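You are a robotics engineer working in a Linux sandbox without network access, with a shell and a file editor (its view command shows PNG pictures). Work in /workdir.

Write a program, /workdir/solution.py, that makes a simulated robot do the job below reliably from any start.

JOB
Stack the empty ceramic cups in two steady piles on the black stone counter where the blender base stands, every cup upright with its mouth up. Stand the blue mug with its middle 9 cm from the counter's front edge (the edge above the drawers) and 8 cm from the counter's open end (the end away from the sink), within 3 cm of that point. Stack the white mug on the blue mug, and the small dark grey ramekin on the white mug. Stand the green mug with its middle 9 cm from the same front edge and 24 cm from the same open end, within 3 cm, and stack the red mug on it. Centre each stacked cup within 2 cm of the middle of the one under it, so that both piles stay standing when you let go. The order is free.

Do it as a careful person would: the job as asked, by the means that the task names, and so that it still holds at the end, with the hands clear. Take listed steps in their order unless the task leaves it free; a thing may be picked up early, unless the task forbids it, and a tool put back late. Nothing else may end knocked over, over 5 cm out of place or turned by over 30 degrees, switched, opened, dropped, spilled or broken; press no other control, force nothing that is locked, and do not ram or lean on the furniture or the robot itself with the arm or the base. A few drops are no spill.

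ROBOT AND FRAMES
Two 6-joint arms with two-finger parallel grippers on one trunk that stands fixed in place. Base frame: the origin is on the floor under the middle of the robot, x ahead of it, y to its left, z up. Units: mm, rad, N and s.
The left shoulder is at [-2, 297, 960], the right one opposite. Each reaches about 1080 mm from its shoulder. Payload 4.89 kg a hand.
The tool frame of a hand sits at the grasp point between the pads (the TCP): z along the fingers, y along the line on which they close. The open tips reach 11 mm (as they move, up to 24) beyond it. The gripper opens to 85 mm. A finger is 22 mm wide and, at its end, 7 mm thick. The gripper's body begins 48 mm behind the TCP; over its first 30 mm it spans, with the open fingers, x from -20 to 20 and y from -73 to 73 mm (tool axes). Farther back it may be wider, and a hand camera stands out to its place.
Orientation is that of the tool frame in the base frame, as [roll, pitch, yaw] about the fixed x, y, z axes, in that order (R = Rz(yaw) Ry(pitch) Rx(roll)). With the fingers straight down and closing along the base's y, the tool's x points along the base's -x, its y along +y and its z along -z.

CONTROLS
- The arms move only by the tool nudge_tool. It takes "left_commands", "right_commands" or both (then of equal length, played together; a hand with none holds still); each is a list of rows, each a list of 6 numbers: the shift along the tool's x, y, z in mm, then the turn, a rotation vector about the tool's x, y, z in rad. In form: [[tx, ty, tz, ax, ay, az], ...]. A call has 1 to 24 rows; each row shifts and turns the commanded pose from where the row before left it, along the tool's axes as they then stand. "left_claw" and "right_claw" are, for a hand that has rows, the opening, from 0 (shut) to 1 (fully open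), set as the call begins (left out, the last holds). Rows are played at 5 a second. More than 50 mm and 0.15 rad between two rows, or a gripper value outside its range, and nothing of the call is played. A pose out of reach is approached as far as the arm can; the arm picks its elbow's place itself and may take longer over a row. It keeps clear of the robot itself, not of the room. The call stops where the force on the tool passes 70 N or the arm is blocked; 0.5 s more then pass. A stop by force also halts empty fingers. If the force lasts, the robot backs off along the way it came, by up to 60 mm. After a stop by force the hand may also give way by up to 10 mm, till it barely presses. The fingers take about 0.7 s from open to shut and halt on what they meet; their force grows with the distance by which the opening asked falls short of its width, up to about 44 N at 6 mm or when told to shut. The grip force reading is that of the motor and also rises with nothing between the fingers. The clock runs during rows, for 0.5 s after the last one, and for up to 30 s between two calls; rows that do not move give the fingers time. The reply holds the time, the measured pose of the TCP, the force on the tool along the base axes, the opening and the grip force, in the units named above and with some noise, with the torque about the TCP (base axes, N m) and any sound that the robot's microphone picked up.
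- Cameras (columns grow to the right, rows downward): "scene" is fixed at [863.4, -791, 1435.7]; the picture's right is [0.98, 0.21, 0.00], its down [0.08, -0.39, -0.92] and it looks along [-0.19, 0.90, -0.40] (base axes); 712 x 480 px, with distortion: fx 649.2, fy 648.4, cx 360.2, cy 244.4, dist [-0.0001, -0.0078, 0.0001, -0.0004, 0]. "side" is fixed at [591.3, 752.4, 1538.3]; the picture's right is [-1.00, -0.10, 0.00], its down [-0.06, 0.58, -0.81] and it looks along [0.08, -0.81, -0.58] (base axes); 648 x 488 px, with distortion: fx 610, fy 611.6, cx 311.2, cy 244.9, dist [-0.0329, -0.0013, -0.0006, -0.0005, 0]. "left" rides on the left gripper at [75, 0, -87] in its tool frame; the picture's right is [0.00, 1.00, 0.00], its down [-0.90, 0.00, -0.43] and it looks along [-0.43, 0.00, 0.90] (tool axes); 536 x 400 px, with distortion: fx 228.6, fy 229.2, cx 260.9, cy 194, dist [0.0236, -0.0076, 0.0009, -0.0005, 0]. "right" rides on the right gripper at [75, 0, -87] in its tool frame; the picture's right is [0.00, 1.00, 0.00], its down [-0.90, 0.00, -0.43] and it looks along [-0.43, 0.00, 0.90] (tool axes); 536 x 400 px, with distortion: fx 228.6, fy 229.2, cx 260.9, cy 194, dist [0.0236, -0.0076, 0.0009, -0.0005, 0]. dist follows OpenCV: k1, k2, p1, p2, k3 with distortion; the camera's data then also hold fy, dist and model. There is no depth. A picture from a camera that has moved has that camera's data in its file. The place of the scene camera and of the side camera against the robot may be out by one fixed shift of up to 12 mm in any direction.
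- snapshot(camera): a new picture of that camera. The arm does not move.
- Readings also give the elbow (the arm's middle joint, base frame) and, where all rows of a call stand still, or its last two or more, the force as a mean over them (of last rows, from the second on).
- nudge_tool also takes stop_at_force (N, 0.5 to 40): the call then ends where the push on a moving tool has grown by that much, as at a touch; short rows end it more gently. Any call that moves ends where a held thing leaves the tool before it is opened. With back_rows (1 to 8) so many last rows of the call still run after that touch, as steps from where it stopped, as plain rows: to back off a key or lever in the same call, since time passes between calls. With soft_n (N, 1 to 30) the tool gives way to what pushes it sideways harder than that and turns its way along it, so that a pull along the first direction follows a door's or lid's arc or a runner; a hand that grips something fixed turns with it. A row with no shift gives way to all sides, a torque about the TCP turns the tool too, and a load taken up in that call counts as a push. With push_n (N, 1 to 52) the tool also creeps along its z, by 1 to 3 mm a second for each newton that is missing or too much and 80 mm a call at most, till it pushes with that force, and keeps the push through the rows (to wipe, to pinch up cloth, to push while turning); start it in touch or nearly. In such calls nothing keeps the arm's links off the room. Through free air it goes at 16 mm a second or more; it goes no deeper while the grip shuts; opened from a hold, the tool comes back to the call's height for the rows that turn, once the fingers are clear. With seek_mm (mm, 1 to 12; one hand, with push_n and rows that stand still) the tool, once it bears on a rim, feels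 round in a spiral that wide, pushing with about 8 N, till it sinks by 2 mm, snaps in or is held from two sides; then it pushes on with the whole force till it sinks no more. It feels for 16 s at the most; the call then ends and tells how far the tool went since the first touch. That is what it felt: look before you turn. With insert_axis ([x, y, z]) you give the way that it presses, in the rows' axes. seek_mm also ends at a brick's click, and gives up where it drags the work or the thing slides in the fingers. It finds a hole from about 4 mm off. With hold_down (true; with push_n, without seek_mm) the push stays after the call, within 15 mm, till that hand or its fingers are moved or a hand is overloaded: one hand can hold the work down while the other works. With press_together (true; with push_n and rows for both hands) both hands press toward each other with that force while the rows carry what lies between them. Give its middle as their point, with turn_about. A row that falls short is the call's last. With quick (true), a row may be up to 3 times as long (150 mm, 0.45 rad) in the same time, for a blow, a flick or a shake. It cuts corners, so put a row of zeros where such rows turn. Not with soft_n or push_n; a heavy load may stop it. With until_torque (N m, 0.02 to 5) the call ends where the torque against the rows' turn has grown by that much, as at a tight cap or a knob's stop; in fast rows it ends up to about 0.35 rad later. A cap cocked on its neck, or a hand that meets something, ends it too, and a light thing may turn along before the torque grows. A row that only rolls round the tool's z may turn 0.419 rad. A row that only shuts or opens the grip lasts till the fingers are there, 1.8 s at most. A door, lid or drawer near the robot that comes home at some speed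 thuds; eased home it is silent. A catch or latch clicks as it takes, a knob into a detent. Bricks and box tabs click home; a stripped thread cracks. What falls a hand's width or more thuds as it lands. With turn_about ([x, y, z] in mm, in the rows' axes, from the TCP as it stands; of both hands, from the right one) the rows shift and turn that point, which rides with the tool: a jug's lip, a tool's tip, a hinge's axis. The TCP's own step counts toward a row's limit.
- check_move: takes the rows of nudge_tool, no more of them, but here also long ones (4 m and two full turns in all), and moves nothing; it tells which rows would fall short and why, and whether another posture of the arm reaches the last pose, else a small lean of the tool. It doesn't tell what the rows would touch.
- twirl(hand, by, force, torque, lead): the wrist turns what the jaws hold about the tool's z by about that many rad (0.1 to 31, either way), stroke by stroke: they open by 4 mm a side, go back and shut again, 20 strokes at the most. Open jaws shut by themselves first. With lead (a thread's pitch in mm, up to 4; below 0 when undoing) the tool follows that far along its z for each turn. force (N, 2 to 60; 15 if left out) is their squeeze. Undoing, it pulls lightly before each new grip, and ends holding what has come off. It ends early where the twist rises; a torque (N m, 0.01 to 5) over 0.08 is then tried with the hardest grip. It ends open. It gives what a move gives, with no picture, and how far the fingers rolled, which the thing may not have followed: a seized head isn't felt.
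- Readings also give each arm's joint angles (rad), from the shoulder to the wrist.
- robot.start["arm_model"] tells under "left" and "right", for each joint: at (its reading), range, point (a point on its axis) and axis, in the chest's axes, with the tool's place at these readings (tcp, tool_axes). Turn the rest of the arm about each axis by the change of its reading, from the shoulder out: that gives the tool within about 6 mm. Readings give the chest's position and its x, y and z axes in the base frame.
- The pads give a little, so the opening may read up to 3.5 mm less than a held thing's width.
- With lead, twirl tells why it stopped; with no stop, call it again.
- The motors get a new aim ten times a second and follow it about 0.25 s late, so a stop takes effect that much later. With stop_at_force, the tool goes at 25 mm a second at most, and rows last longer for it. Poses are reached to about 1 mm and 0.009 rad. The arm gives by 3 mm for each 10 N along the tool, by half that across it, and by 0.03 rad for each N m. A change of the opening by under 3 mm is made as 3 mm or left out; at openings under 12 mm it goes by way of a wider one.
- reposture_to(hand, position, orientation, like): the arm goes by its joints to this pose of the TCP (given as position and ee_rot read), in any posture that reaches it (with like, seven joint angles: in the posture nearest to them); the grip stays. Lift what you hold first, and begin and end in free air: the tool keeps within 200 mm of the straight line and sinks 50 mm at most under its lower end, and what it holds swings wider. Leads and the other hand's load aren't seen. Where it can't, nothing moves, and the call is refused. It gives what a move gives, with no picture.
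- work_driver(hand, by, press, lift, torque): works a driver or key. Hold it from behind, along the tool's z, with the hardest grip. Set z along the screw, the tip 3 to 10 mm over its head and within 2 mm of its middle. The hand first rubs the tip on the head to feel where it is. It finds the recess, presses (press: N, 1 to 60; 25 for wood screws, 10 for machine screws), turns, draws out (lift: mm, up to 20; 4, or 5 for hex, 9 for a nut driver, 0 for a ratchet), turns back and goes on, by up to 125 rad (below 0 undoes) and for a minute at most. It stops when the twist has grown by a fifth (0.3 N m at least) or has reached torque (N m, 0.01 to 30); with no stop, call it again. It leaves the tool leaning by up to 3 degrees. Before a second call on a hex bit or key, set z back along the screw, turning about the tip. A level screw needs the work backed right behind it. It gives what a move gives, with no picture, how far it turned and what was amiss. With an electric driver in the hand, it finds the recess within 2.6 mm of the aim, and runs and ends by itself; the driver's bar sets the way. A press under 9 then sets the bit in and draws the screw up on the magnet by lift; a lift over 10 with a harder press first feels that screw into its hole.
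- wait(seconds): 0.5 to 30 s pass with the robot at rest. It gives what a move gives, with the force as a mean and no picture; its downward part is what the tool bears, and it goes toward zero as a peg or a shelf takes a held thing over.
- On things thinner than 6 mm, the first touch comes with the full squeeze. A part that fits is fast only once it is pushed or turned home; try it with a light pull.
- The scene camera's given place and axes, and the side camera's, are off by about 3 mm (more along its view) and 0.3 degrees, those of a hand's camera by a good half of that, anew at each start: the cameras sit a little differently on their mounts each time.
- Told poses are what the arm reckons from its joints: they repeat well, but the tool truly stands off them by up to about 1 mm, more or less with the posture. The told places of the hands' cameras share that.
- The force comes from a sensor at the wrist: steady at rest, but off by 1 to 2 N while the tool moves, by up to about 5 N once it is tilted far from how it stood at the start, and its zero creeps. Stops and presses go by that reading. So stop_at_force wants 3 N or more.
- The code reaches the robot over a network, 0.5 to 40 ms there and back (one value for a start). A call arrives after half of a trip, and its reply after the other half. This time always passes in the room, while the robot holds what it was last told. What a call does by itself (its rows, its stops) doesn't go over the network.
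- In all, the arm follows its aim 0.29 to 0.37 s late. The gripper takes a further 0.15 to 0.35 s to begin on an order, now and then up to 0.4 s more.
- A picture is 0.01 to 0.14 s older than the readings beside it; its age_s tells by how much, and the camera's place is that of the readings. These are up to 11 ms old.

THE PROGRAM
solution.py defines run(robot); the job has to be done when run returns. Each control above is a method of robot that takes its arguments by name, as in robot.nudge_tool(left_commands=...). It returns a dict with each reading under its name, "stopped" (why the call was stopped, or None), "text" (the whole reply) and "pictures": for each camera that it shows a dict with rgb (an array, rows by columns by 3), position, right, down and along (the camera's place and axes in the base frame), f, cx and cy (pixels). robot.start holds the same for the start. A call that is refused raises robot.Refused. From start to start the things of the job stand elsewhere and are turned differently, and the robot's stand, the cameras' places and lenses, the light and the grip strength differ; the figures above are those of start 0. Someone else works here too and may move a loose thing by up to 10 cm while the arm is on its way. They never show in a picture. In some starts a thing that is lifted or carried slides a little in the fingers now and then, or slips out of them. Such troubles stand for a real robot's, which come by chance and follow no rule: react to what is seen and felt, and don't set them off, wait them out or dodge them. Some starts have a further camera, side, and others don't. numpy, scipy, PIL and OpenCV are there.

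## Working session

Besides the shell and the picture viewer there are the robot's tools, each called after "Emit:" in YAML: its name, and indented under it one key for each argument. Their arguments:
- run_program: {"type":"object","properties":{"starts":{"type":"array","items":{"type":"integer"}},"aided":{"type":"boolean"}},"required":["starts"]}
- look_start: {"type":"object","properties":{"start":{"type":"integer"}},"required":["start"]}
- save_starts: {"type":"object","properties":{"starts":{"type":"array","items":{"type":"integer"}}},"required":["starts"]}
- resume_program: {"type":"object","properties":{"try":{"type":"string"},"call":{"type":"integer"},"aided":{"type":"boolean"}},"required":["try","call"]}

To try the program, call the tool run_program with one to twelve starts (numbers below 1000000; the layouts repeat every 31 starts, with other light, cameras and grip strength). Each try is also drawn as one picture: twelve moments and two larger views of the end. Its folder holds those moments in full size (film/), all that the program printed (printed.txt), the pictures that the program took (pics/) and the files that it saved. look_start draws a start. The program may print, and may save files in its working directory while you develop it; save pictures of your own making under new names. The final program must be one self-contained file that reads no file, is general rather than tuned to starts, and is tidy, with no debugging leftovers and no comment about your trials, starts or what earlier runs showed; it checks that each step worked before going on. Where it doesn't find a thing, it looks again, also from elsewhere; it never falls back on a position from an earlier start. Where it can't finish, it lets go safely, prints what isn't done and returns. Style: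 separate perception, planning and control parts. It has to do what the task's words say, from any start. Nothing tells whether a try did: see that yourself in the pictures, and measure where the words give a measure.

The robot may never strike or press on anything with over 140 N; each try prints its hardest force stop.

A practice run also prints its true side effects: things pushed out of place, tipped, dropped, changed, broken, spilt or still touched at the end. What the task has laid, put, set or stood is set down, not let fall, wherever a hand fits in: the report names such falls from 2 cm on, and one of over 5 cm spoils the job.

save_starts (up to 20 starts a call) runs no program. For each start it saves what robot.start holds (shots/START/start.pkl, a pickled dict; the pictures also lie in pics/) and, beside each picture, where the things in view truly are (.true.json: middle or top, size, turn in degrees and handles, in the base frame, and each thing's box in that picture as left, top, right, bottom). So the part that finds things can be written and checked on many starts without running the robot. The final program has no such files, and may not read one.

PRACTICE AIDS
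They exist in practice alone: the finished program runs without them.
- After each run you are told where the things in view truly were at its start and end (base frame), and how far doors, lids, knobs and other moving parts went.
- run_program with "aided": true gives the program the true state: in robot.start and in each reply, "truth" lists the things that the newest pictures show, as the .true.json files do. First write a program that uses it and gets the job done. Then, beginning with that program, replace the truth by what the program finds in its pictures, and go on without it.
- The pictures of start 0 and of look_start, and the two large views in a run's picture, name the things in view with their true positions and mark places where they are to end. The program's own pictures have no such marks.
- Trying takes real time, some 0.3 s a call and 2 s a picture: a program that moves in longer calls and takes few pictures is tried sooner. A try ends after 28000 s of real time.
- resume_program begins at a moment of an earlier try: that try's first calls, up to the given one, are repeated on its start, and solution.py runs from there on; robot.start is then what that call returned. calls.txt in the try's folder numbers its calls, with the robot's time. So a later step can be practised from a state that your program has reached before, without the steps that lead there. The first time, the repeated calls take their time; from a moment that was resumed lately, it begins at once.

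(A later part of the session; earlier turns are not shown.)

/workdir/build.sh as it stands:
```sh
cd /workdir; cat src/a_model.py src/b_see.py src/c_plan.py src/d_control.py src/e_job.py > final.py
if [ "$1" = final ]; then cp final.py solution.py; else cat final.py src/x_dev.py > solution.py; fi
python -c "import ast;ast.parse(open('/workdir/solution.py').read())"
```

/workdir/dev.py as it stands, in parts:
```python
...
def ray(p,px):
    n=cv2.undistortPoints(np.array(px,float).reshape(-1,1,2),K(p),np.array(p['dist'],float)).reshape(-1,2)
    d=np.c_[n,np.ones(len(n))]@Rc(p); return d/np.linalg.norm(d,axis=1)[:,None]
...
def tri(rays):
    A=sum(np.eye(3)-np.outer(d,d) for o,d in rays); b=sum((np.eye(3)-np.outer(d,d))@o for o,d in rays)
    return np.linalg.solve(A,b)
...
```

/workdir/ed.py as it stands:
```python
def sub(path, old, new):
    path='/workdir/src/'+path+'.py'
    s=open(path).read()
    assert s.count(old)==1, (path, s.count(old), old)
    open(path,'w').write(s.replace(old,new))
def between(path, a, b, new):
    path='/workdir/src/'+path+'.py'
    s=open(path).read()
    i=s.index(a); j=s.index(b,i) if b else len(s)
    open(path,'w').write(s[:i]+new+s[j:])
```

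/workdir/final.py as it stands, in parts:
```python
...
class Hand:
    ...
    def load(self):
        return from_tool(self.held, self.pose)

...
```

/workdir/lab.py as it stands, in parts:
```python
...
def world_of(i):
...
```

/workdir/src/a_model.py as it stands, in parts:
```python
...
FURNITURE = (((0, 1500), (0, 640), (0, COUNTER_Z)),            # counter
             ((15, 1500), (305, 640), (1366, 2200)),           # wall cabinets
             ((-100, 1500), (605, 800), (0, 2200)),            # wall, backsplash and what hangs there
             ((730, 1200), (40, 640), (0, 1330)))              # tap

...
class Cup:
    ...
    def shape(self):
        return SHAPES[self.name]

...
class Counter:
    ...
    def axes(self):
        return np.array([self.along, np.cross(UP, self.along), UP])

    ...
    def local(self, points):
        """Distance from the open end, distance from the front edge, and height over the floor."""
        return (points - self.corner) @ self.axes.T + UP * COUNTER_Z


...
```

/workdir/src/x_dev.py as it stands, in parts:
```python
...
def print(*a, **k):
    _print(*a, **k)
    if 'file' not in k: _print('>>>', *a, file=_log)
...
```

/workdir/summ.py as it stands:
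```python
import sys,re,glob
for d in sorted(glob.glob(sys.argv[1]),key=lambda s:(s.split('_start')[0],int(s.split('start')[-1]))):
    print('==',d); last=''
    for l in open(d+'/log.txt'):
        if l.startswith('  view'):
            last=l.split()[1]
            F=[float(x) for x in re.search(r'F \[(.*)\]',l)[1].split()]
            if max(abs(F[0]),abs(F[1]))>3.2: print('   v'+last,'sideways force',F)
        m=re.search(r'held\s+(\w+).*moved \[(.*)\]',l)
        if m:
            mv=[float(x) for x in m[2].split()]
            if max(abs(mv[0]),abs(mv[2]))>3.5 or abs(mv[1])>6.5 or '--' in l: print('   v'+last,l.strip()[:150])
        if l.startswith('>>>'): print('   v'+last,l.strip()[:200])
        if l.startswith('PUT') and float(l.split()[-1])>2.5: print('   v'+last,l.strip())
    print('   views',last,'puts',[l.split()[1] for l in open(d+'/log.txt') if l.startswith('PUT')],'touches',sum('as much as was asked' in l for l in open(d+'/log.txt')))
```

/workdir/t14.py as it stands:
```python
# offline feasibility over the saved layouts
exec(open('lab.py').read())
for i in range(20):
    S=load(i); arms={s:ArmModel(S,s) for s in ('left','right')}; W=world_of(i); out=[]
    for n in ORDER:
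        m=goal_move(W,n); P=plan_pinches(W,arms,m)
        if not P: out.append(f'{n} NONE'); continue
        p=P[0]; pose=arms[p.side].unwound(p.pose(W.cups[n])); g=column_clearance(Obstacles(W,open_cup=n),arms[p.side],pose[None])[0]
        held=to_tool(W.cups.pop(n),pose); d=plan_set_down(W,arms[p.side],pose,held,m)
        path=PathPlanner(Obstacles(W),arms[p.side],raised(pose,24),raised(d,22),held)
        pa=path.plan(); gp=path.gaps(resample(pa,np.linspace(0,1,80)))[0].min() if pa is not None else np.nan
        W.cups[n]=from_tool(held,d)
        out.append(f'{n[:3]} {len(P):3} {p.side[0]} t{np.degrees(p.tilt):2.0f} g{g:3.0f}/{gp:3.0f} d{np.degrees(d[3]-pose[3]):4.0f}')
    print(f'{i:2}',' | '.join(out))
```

View /workdir/v/a.png

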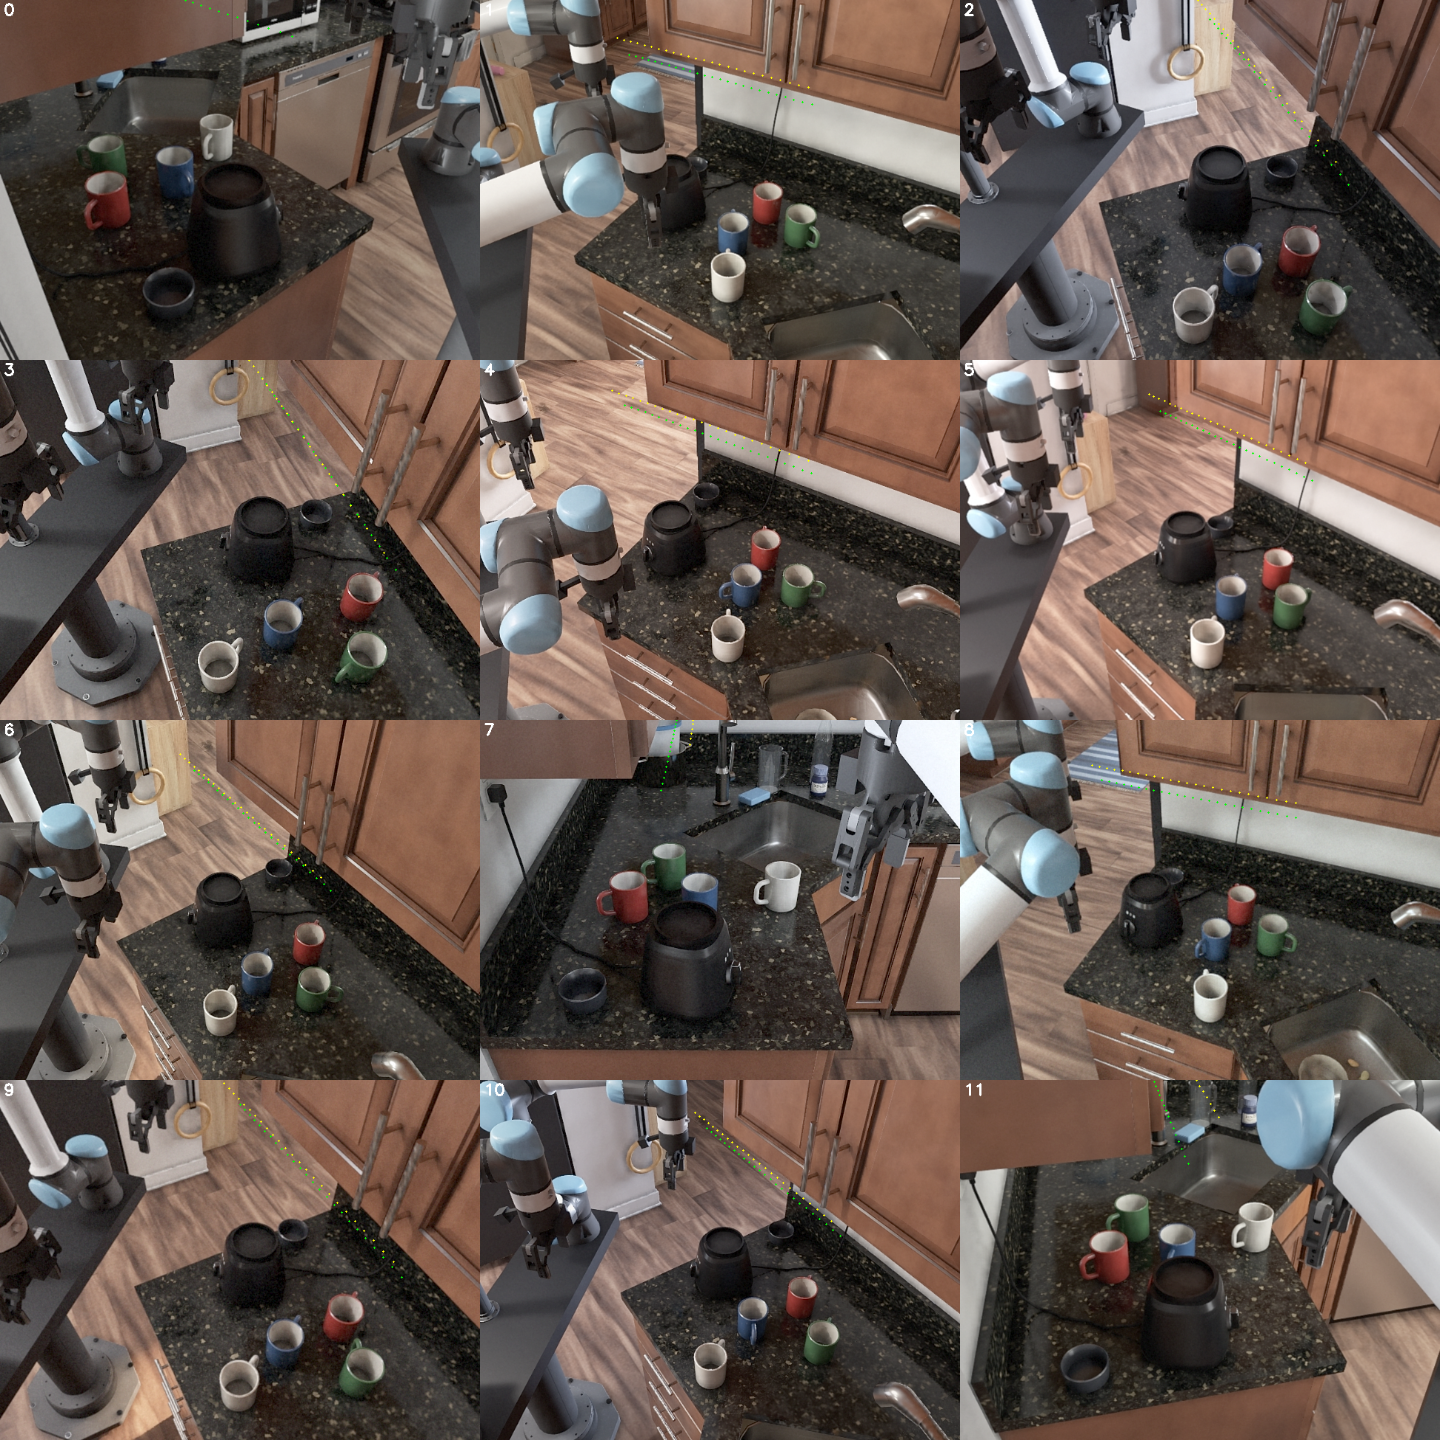

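```bash
cd /workdir && cat > t10.py <<'EOF'
exec(open('lab.py').read())
for obs in ({1:(288,73),2:(349,122),3:(352,137),4:(290,77)},{1:(317,80),2:(375,150),3:(378,166),4:(320,89)}):
    R=[]
    for i,px in obs.items():
        P=load(i)['pictures']['side']; C=world_of(i).counter; h,w=P['rgb'].shape[:2]
        d=ray(P,np.array(px)*[w/480,h/360])[0]; R.append((C.local(np.array(P['position'])),C.axes@d))
    X=tri(R); print(X,[np.linalg.norm(np.cross(X-o,d)).round(1) for o,d in R])
EOF
python t10.py
```

```text
[ 390.51  282.47 1421.83] [np.float64(4.2), np.float64(11.1), np.float64(5.0), np.float64(9.2)]
[ 451.94  283.53 1423.  ] [np.float64(2.4), np.float64(9.6), np.float64(7.7), np.float64(5.2)]
```

```bash
cd /workdir && python - <<'EOF'
from ed import *
sub('a_model','''# wall cabinets
''','''# wall cabinets
             ((375, 467), (270, 330), (1412, 2200)),           # their handles
''')
EOF
sh build.sh; python t14.py | awk '{print}' | grep -c NONE
```

```text
0
```

Emit:
run_program:
  starts: [4,13,14,15,16,17,18,19]

```text
start 4: the program ran to its end; ended at 309 s after 130 calls; force stops 0; side effects: none; picture: runs/009_start4/film.png
truly, at the start (base frame, mm): mug middle [825.0, -37.0, 960.0], turned -111.0 degrees; left counter top [757.0, 78.0, 914.0], turned -45.0 degrees; mug middle [763.0, -178.0, 960.0], turned 135.0 degrees; ramekin middle [824.0, 368.0, 932.0], turned 16.0 degrees; mug middle [980.0, -84.0, 960.0], turned 33.0 degrees; mug middle [937.0, 81.0, 960.0], turned 135.0 degrees; blender dial middle [601.0, 116.0, 977.0], turned to 0.0 degrees (shut 0.0, open 100.0)
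truly, at the end (base frame, mm): mug middle [518.0, 59.0, 960.0], turned 156.0 degrees; left counter top [757.0, 78.0, 914.0], turned -45.0 degrees; mug middle [524.0, 56.0, 1049.0], turned 132.0 degrees; ramekin middle [514.0, 45.0, 1113.0], turned 18.0 degrees; mug middle [642.0, -60.0, 960.0], turned 113.0 degrees; mug middle [639.0, -56.0, 1049.0], turned 132.0 degrees
truly, parts that move: blender dial turns from 0 (shut) to 100 (open) degrees: 0 at the start, 0 to 0 on the way, 0 at the end; faucet spout turns from -70 (shut) to 70 (open) degrees: -42 at the start, -42 to -42 on the way, -42 at the end; corner chest top drawer slides from 0 (shut) to 420 (open) mm: 0 at the start, 0 to 0 on the way, 0 at the end; corner chest second drawer slides from 0 (shut) to 420 (open) mm: 0 at the start, 0 to 0 on the way, 0 at the end; right gym ring turns from -40 (shut) to 40 (open) degrees: 0 at the start, 0 to 0 on the way, 0 at the end
Done: both piles stand.

start 13: the program ran to its end; ended at 314 s after 140 calls; force stops 0; side effects: none; picture: runs/009_start13/film.png
truly, at the start (base frame, mm): mug middle [714.0, -95.0, 960.0], turned -38.0 degrees; left counter top [651.0, 43.0, 914.0], turned -45.0 degrees; mug middle [632.0, -228.0, 960.0], turned 135.0 degrees; ramekin middle [701.0, 369.0, 932.0], turned 146.0 degrees; mug middle [879.0, -80.0, 960.0], turned 135.0 degrees; mug middle [818.0, 43.0, 960.0], turned 135.0 degrees; blender dial middle [495.0, 81.0, 977.0], turned to 0.0 degrees (shut 0.0, open 100.0); blender base middle [573.0, 120.0, 995.0], turned -63.0 degrees
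truly, at the end (base frame, mm): mug middle [418.0, 24.0, 960.0], turned 135.0 degrees; left counter top [651.0, 43.0, 914.0], turned -45.0 degrees; mug middle [416.0, 25.0, 1049.0], turned 147.0 degrees; ramekin middle [410.0, 13.0, 1113.0], turned 143.0 degrees; mug middle [533.0, -92.0, 960.0], turned 133.0 degrees; mug middle [533.0, -91.0, 1049.0], turned 133.0 degrees
truly, parts that move: blender dial turns from 0 (shut) to 100 (open) degrees: 0 at the start, 0 to 0 on the way, 0 at the end; faucet spout turns from -70 (shut) to 70 (open) degrees: -42 at the start, -42 to -42 on the way, -42 at the end; corner chest top drawer slides from 0 (shut) to 420 (open) mm: 0 at the start, 0 to 0 on the way, 0 at the end; corner chest second drawer slides from 0 (shut) to 420 (open) mm: 0 at the start, 0 to 0 on the way, 0 at the end; right gym ring turns from -40 (shut) to 40 (open) degrees: 0 at the start, 0 to 0 on the way, 0 at the end
Setback: no place to look from can be reached.
Setback: the white cup has been moved.
Done: both piles stand.

start 14: the program ran to its end; ended at 320 s after 139 calls; force stops 0; side effects: none; picture: runs/009_start14/film.png
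truly, at the start (base frame, mm): mug middle [747.0, -19.0, 960.0], turned 42.0 degrees; left counter top [686.0, 78.0, 914.0], turned -45.0 degrees; mug middle [687.0, -153.0, 960.0], turned 135.0 degrees; ramekin middle [718.0, 329.0, 932.0], turned -48.0 degrees; mug middle [914.0, -44.0, 960.0], turned 135.0 degrees; mug middle [879.0, 104.0, 960.0], turned 135.0 degrees; blender dial middle [530.0, 116.0, 977.0], turned to 0.0 degrees (shut 0.0, open 100.0); blender base middle [608.0, 156.0, 995.0], turned -63.0 degrees
truly, at the end (base frame, mm): mug middle [451.0, 59.0, 960.0], turned 148.0 degrees; left counter top [686.0, 78.0, 914.0], turned -45.0 degrees; mug middle [455.0, 56.0, 1049.0], turned 130.0 degrees; ramekin middle [445.0, 46.0, 1113.0], turned -52.0 degrees; mug middle [568.0, -53.0, 960.0], turned 132.0 degrees; mug middle [568.0, -53.0, 1049.0], turned 130.0 degrees
truly, parts that move: blender dial turns from 0 (shut) to 100 (open) degrees: 0 at the start, 0 to 0 on the way, 0 at the end; faucet spout turns from -70 (shut) to 70 (open) degrees: -42 at the start, -42 to -42 on the way, -42 at the end; corner chest top drawer slides from 0 (shut) to 420 (open) mm: 0 at the start, 0 to 0 on the way, 0 at the end; corner chest second drawer slides from 0 (shut) to 420 (open) mm: 0 at the start, 0 to 0 on the way, 0 at the end; right gym ring turns from -40 (shut) to 40 (open) degrees: 0 at the start, 0 to 0 on the way, 0 at the end
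Setback: the ramekin cup has been moved.
Done: both piles stand.

start 15: the program ran to its end; ended at 271 s after 125 calls; force stops 0; side effects: none; picture: runs/009_start15/film.png
truly, at the start (base frame, mm): mug middle [745.0, -16.0, 960.0], turned 135.0 degrees; left counter top [686.0, 78.0, 914.0], turned -45.0 degrees; mug middle [654.0, -176.0, 960.0], turned 135.0 degrees; ramekin middle [701.0, 360.0, 932.0], turned 75.0 degrees; mug middle [914.0, -45.0, 960.0], turned 135.0 degrees; mug middle [861.0, 85.0, 960.0], turned 135.0 degrees; blender dial middle [530.0, 116.0, 977.0], turned to 0.0 degrees (shut 0.0, open 100.0); blender base middle [608.0, 156.0, 995.0], turned -63.0 degrees
truly, at the end (base frame, mm): mug middle [454.0, 56.0, 960.0], turned 131.0 degrees; left counter top [686.0, 78.0, 914.0], turned -45.0 degrees; mug middle [454.0, 56.0, 1049.0], turned 132.0 degrees; ramekin middle [444.0, 45.0, 1113.0], turned 76.0 degrees; mug middle [567.0, -57.0, 960.0], turned 133.0 degrees; mug middle [567.0, -56.0, 1049.0], turned 133.0 degrees
truly, parts that move: blender dial turns from 0 (shut) to 100 (open) degrees: 0 at the start, 0 to 0 on the way, 0 at the end; faucet spout turns from -70 (shut) to 70 (open) degrees: -42 at the start, -42 to -42 on the way, -42 at the end; right gym ring turns from -40 (shut) to 40 (open) degrees: 0 at the start, 0 to 0 on the way, 0 at the end; corner chest top drawer slides from 0 (shut) to 420 (open) mm: 0 at the start, 0 to 0 on the way, 0 at the end; corner chest second drawer slides from 0 (shut) to 420 (open) mm: 0 at the start, 0 to 0 on the way, 0 at the end
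Done: both piles stand.

start 16: the program ran to its end; ended at 309 s after 137 calls; force stops 0; side effects: none; picture: runs/009_start16/film.png
truly, at the start (base frame, mm): mug middle [794.0, -28.0, 960.0], turned -20.0 degrees; left counter top [757.0, 78.0, 914.0], turned -45.0 degrees; mug middle [745.0, -172.0, 960.0], turned 135.0 degrees; ramekin middle [815.0, 391.0, 932.0], turned 18.0 degrees; mug middle [985.0, -44.0, 960.0], turned 135.0 degrees; mug middle [930.0, 62.0, 960.0], turned 135.0 degrees; blender dial middle [601.0, 116.0, 977.0], turned to 0.0 degrees (shut 0.0, open 100.0); blender base middle [679.0, 156.0, 995.0], turned -63.0 degrees
truly, at the end (base frame, mm): mug middle [518.0, 57.0, 960.0], turned 130.0 degrees; left counter top [757.0, 78.0, 914.0], turned -45.0 degrees; mug middle [516.0, 59.0, 1049.0], turned 140.0 degrees; ramekin middle [508.0, 47.0, 1113.0], turned 21.0 degrees; mug middle [638.0, -58.0, 960.0], turned 134.0 degrees; mug middle [637.0, -58.0, 1049.0], turned 137.0 degrees
truly, parts that move: blender dial turns from 0 (shut) to 100 (open) degrees: 0 at the start, 0 to 0 on the way, 0 at the end; corner chest top drawer slides from 0 (shut) to 420 (open) mm: 0 at the start, 0 to 0 on the way, 0 at the end; corner chest second drawer slides from 0 (shut) to 420 (open) mm: 0 at the start, 0 to 0 on the way, 0 at the end; faucet spout turns from -70 (shut) to 70 (open) degrees: -42 at the start, -42 to -42 on the way, -42 at the end; right gym ring turns from -40 (shut) to 40 (open) degrees: 0 at the start, 0 to 0 on the way, 0 at the end
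Setback: there is less room at the red cup than it seemed.
Done: both piles stand.

start 17: the program ran to its end; ended at 370 s after 166 calls; force stops 0; side effects: none; picture: runs/009_start17/film.png
truly, at the start (base frame, mm): mug middle [745.0, -16.0, 960.0], turned 135.0 degrees; left counter top [686.0, 78.0, 914.0], turned -45.0 degrees; mug middle [686.0, -154.0, 960.0], turned 135.0 degrees; ramekin middle [735.0, 364.0, 932.0], turned -70.0 degrees; mug middle [895.0, -38.0, 960.0], turned -54.0 degrees; mug middle [831.0, 87.0, 960.0], turned 135.0 degrees; blender dial middle [530.0, 116.0, 977.0], turned to 0.0 degrees (shut 0.0, open 100.0); blender base middle [608.0, 156.0, 995.0], turned -63.0 degrees
truly, at the end (base frame, mm): mug middle [453.0, 57.0, 960.0], turned 134.0 degrees; left counter top [686.0, 78.0, 914.0], turned -45.0 degrees; mug middle [453.0, 57.0, 1049.0], turned 134.0 degrees; ramekin middle [445.0, 46.0, 1113.0], turned -65.0 degrees; mug middle [562.0, -54.0, 960.0], turned 154.0 degrees; mug middle [567.0, -56.0, 1049.0], turned 132.0 degrees; blender dial middle [530.0, 116.0, 977.0], turned to 0.0 degrees (shut 0.0, open 100.0)
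truly, parts that move: blender dial turns from 0 (shut) to 100 (open) degrees: 0 at the start, 0 to 0 on the way, 0 at the end; faucet spout turns from -70 (shut) to 70 (open) degrees: -42 at the start, -42 to -42 on the way, -42 at the end; corner chest top drawer slides from 0 (shut) to 420 (open) mm: 0 at the start, 0 to 0 on the way, 0 at the end; corner chest second drawer slides from 0 (shut) to 420 (open) mm: 0 at the start, 0 to 0 on the way, 0 at the end; right gym ring turns from -40 (shut) to 40 (open) degrees: 0 at the start, 0 to 0 on the way, 0 at the end
Setback: the green cup is not seen in the fingers.
Setback: the green cup is not seen in the fingers.
Setback: the green cup is not seen in the fingers.
Done: both piles stand.

start 18: the program ran to its end; ended at 348 s after 157 calls; force stops 0; side effects: none; picture: runs/009_start18/film.png
truly, at the start (base frame, mm): mug middle [694.0, -58.0, 960.0], turned -53.0 degrees; left counter top [651.0, 42.0, 914.0], turned -45.0 degrees; mug middle [655.0, -199.0, 960.0], turned 135.0 degrees; ramekin middle [687.0, 311.0, 932.0], turned 163.0 degrees; mug middle [861.0, -70.0, 960.0], turned -36.0 degrees; mug middle [844.0, 68.0, 960.0], turned 135.0 degrees; blender base middle [573.0, 120.0, 995.0], turned -63.0 degrees; blender dial middle [495.0, 81.0, 977.0], turned to 0.0 degrees (shut 0.0, open 100.0); blender base cord middle [842.0, 224.0, 1002.0]; blender base plug middle [926.0, 250.0, 1238.0], turned -45.0 degrees
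truly, at the end (base frame, mm): mug middle [414.0, 24.0, 960.0], turned 135.0 degrees; left counter top [651.0, 42.0, 914.0], turned -45.0 degrees; mug middle [414.0, 24.0, 1049.0], turned 133.0 degrees; ramekin middle [402.0, 16.0, 1113.0], turned 163.0 degrees; mug middle [533.0, -93.0, 960.0], turned 107.0 degrees; mug middle [530.0, -88.0, 1049.0], turned 132.0 degrees
truly, parts that move: blender dial turns from 0 (shut) to 100 (open) degrees: 0 at the start, 0 to 0 on the way, 0 at the end; corner chest top drawer slides from 0 (shut) to 420 (open) mm: 0 at the start, 0 to 0 on the way, 0 at the end; corner chest second drawer slides from 0 (shut) to 420 (open) mm: 0 at the start, 0 to 0 on the way, 0 at the end; faucet spout turns from -70 (shut) to 70 (open) degrees: -42 at the start, -42 to -42 on the way, -42 at the end; right gym ring turns from -40 (shut) to 40 (open) degrees: 0 at the start, 0 to 0 on the way, 0 at the end
Setback: the blue cup has been moved.
Setback: the green cup is not seen in the fingers.
Setback: the green cup is not seen in the fingers.
Done: both piles stand.

start 19: the program ran to its end; ended at 320 s after 143 calls; force stops 0; side effects: none; picture: runs/009_start19/film.png
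truly, at the start (base frame, mm): mug middle [780.0, 19.0, 960.0], turned 135.0 degrees; left counter top [721.0, 113.0, 914.0], turned -45.0 degrees; mug middle [725.0, -101.0, 960.0], turned 135.0 degrees; ramekin middle [793.0, 398.0, 932.0], turned 168.0 degrees; mug middle [950.0, -9.0, 960.0], turned 135.0 degrees; mug middle [922.0, 138.0, 960.0], turned 135.0 degrees; blender dial middle [566.0, 151.0, 977.0], turned to 0.0 degrees (shut 0.0, open 100.0); blender base middle [643.0, 191.0, 995.0], turned -63.0 degrees
truly, at the end (base frame, mm): mug middle [488.0, 94.0, 960.0], turned 132.0 degrees; left counter top [721.0, 113.0, 914.0], turned -45.0 degrees; mug middle [488.0, 94.0, 1049.0], turned 134.0 degrees; ramekin middle [477.0, 83.0, 1113.0], turned 171.0 degrees; mug middle [603.0, -20.0, 960.0], turned 130.0 degrees; mug middle [601.0, -19.0, 1049.0], turned 137.0 degrees; blender dial middle [566.0, 151.0, 977.0], turned to 0.0 degrees (shut 0.0, open 100.0)
truly, parts that move: blender dial turns from 0 (shut) to 100 (open) degrees: 0 at the start, 0 to 0 on the way, 0 at the end; faucet spout turns from -70 (shut) to 70 (open) degrees: -42 at the start, -42 to -42 on the way, -42 at the end; corner chest top drawer slides from 0 (shut) to 420 (open) mm: 0 at the start, 0 to 0 on the way, 0 at the end; corner chest second drawer slides from 0 (shut) to 420 (open) mm: 0 at the start, 0 to 0 on the way, 0 at the end; right gym ring turns from -40 (shut) to 40 (open) degrees: 0 at the start, 0 to 0 on the way, 0 at the end
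Setback: the white cup has been moved.
Done: both piles stand.
```

```bash
cd /workdir && wc -l src/*.py && cat src/a_model.py && python summ.py 'runs/009_*'
```

```text
  207 src/a_model.py
  438 src/b_see.py
  402 src/c_plan.py
   83 src/d_control.py
  310 src/e_job.py
   49 src/x_dev.py
   59 src/x_test1.py
   14 src/x_test2.py
 1562 total
"""Stack four mugs and a ramekin in two piles on the kitchen counter.

The hands' cameras find the counter's corner and the cups. Each cup is pinched by its wall, carried low,
centred by sight over its place, lowered until it touches, let go and looked at again.

Parts: the model of the cups and the room, perception, planning, control, and the job itself.
Lengths are in mm and angles in rad; places are in the robot's base frame unless said otherwise.
"""
from dataclasses import dataclass, field, replace
from functools import cached_property
from itertools import product

import cv2
import numpy as np
from scipy import sparse
from scipy.sparse.csgraph import dijkstra
from scipy.spatial.transform import Rotation

# ======================================================================================
# Model: the task, the cups and the room
# ======================================================================================

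UP = np.array([0.0, 0.0, 1.0])
FINGERS_DOWN = np.diag([-1.0, 1.0, -1.0])
COUNTER_Z = 914.0

# The job, in the order of doing: a cup goes on a spot (from the open end, from the front edge) or on another cup.
SPOTS = {"blue": (80.0, 90.0), "green": (240.0, 90.0)}
STACKED_ON = {"white": "blue", "red": "green", "ramekin": "white"}
ORDER = ("blue", "white", "green", "red", "ramekin")

# Fixed furniture as boxes: spans along the front edge (from the open end), into the depth, and in height.
FURNITURE = (((0, 1500), (0, 640), (0, COUNTER_Z)),            # counter
             ((15, 1500), (305, 640), (1366, 2200)),           # wall cabinets
             ((375, 467), (270, 330), (1412, 2200)),           # their handles
             ((-100, 1500), (605, 800), (0, 2200)),            # wall, backsplash and what hangs there
             ((730, 1200), (40, 640), (0, 1330)))              # tap


@dataclass(frozen=True)
class Shape:
    """A round thing. Rings are rounded edges, each (radius, height, radius of the rounding)."""
    radius: float
    height: float
    rings: tuple                    # its outside, from the foot up to the lip
    mouth: tuple                    # the inner edge of the lip
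    pinch_depth: float = 0.0        # how far the finger tips go below the rim


MUG = Shape(40.0, 92.0, ((37.0, 3.6, 0.4), (38.3, 90.65, 1.6)), (35.9, 91.3, 0.0), pinch_depth=34.0)
RAMEKIN = Shape(43.0, 35.0, ((40.0, 0.2, 0.2), (40.8, 33.4, 2.2)), (40.2, 35.0, 0.0), pinch_depth=22.0)
BLENDER = Shape(88.0, 162.0, ((81.0, 3.5, 8.0), (73.4, 130.0, 0.0), (57.3, 160.4, 0.0)), (51.2, 161.7, 0.0))
SHAPES = {"blender": BLENDER, "white": MUG, "blue": MUG, "green": MUG, "red": MUG, "ramekin": RAMEKIN}
HUES = {"blue": (-1, 0, 1), "green": (-0.5, 1, -0.5), "red": (1, -0.5, -0.5)}

# The middle line of a mug's handle: distance from the mug's axis, and height.
HANDLE = np.array([(46, 77), (56, 77), (65, 73), (70, 63), (71, 49), (70, 35), (65, 25), (56, 21), (46, 21)], float)
HANDLE_REACH = 77.0

# Discs that enclose the blender base and its dial, wherever that points: radius, and span of height.
BLENDER_DISCS = ((88, 0, 50), (102, 39, 87), (78, 87, 145), (59, 145, 163))


def unit(v):
    return v / np.maximum(np.linalg.norm(v, axis=-1, keepdims=True), 1e-9)


def wrap(angle):
    return (angle + np.pi) % (2 * np.pi) - np.pi


def level(angle):
    """Horizontal unit vectors at the given angles."""
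    return np.stack([np.cos(angle), np.sin(angle), np.zeros_like(angle)], axis=-1)


def bearing(v):
    return np.arctan2(v[..., 1], v[..., 0])


def apart(a, b):
    """Horizontal distance."""
    return np.linalg.norm(a[..., :2] - b[..., :2], axis=-1)


def swing(a, b):
    """The least rotation that takes one unit vector to another."""
    return Rotation.from_rotvec(unit(np.cross(a, b)) * np.arccos(np.clip(a @ b, -1, 1))).as_matrix()


def spokes(axis, count):
    """Unit vectors all round an axis, or round each of many axes."""
    first = unit(np.cross(axis, [0.6, 0.8, 0.001]))[..., None, :]
    angles = np.linspace(0, 2 * np.pi, count, endpoint=False)[:, None]
    return np.cos(angles) * first + np.sin(angles) * np.cross(axis[..., None, :], first)


def lattice(*ranges):
    """All combinations of the values in the ranges, one a row."""
    return np.stack(np.meshgrid(*ranges, indexing="ij"), axis=-1).reshape(-1, len(ranges))


@dataclass
class Cup:
    """Where a cup is. The blender base, being round and open at the top, is described the same way."""
    name: str
    foot: np.ndarray                    # middle of its underside
    axis: np.ndarray = field(default_factory=UP.copy)
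    handles: np.ndarray = None          # the directions in which its handle may point

    def __post_init__(self):
        if self.handles is None:
            self.handles = spokes(self.axis, 48 if self.shape is MUG else 0)

    @property
    def shape(self):
        return SHAPES[self.name]

    @property
    def rim(self):
        return self.foot + self.axis * self.shape.height

    @property
    def lean(self):
        return np.arccos(np.clip(self.axis[2], -1, 1))

    @property
    def handle(self):
        """The direction of the handle, or None where there is none or it is not known well."""
        total = self.handles.sum(axis=0)
        return unit(total) if np.linalg.norm(total) > 0.9 * len(self.handles) else None

    def carried(self, turn, shift):
        """The cup after a rigid motion."""
        return Cup(self.name, turn @ self.foot + shift, turn @ self.axis, self.handles @ turn.T)

    def stood(self, foot, axis=UP):
        """The cup at another place, turned no more than the new axis needs."""
        turn = swing(self.axis, axis)
        return self.carried(turn, foot - turn @ self.foot)

    def rests_on(self, other):
        return self.name != other.name and np.linalg.norm(self.foot - other.rim) < 30


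def rotation(pose):
    """The tool's axes at a pose: the TCP's place, then the tool's heading, its tilt from straight down
    towards that heading, and its sideways lean."""
    pose = np.asarray(pose)
    angles = (pose[..., 3:] * [1, -1, 1]).reshape(-1, 3)
    return (Rotation.from_euler("ZYX", angles).as_matrix() @ FINGERS_DOWN).reshape(pose.shape[:-1] + (3, 3))


def make_pose(position, turn):
    return np.r_[position, Rotation.from_matrix(turn @ FINGERS_DOWN).as_euler("ZYX") * [1, -1, 1]]


def raised(pose, by):
    return pose + np.r_[0, 0, by, 0, 0, 0]


def to_tool(cup, pose):
    turn = rotation(pose).T
    return cup.carried(turn, -turn @ pose[:3])


def from_tool(cup, pose):
    return cup.carried(rotation(pose), pose[:3])


@dataclass
class Counter:
    corner: np.ndarray      # where the front edge meets the open end
    along: np.ndarray       # along the front edge, towards the sink

    @property
    def axes(self):
        return np.array([self.along, np.cross(UP, self.along), UP])

    def point(self, along, depth, z=COUNTER_Z):
        return np.stack(np.broadcast_arrays(along, depth, z - COUNTER_Z), axis=-1) @ self.axes + self.corner

    def local(self, points):
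        """Distance from the open end, distance from the front edge, and height over the floor."""
        return (points - self.corner) @ self.axes.T + UP * COUNTER_Z


@dataclass
class World:
    counter: Counter
    cups: dict = field(default_factory=dict)        # those that stand at a known place, by name
    leads: dict = field(default_factory=dict)       # where the missing ones were last seen or glimpsed

    @property
    def missing(self):
        return [name for name in SHAPES if name not in self.cups]

    def others(self, name):
        return [cup for cup in self.cups.values() if cup.name != name]

    def on_top_of(self, name):
        return next((cup.name for cup in self.cups.values() if cup.rests_on(self.cups[name])), None)

    def lose(self, name):
        self.leads[name] = self.cups.pop(name).foot


== runs/009_start4
   v48 >>> Done: both piles stand.
   views 48 puts ['blue', 'white', 'green', 'red', 'ramekin'] touches 5
== runs/009_start13
   v6 >>> Setback: no place to look from can be reached.
   v13 held     blue    0.31 (0.79 0.57 0.83) ok [151.9  77.4 933.2] lean 2.5 h1 moved [-2.8  1.3  3.7]
   v18 >>> Setback: the white cup has been moved.
   v51 >>> Done: both piles stand.
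   views 51 puts ['blue', 'white', 'green', 'red', 'ramekin'] touches 5
== runs/009_start14
   v42 >>> Setback: the ramekin cup has been moved.
   v52 >>> Done: both piles stand.
   views 52 puts ['blue', 'white', 'green', 'red', 'ramekin'] touches 5
== runs/009_start15
   v47 >>> Done: both piles stand.
   views 47 puts ['blue', 'white', 'green', 'red', 'ramekin'] touches 5
== runs/009_start16
   v27 sideways force [-3.6, -0.1, -5.1]
   v32 >>> Setback: there is less room at the red cup than it seemed.
   v51 >>> Done: both piles stand.
   views 51 puts ['blue', 'white', 'green', 'red', 'ramekin'] touches 5
== runs/009_start17
   v27 held     green   0.15 (0.51 0.57 0.82) -- [274.4 128.6 937. ] lean 0.3 h2 moved [-1.6 -0.7  0.6]
   v27 >>> Setback: the green cup is not seen in the fingers.
   v30 held     green   0.18 (0.56 0.57 0.92) -- [367.3 199.9 915.4] lean 0.3 h2 moved [ 1.6 -2.  -1.9]
   v30 >>> Setback: the green cup is not seen in the fingers.
   v32 held     green   0.18 (0.55 0.59 0.87) -- [369.5 199.5 914.6] lean 0.2 h2 moved [-0.2 -0.3  0.1]
   v32 >>> Setback: the green cup is not seen in the fingers.
   v53 held     ramekin 0.30 (0.80 0.55 0.99) ok [ 60.7 530.9 933. ] lean 5.4 h0 moved [-4.4  2.6  3.7]
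   v61 >>> Done: both piles stand.
   views 61 puts ['blue', 'white', 'green', 'red', 'ramekin'] touches 9
== runs/009_start18
   v6 >>> Setback: the blue cup has been moved.
   v28 held     green   0.18 (0.57 0.58 0.82) -- [282.8 137.2 935.4] lean 0.5 h1 moved [ 0.8 -0.8 -0.1]
   v28 >>> Setback: the green cup is not seen in the fingers.
   v29 held     green   0.19 (0.58 0.59 0.94) -- [340.3 230.  935.4] lean 0.2 h1 moved [-0.1 -0.5  0.2]
   v29 >>> Setback: the green cup is not seen in the fingers.
   v37 held     green   0.40 (0.93 0.58 0.99) ok [283.1 149.9 934.9] lean 1.3 h1 moved [-1.3 -0.7  4.4]
   v59 >>> Done: both piles stand.
   views 59 puts ['blue', 'white', 'green', 'green', 'red', 'ramekin'] touches 7
== runs/009_start19
   v16 >>> Setback: the white cup has been moved.
   v46 held     ramekin 0.25 (0.68 0.57 0.96) ok [ 88.  527.6 937.2] lean 4.3 h0 moved [ 1.7 -6.9 -0.8]
   v53 >>> Done: both piles stand.
   views 53 puts ['blue', 'white', 'green', 'red', 'ramekin'] touches 5
```

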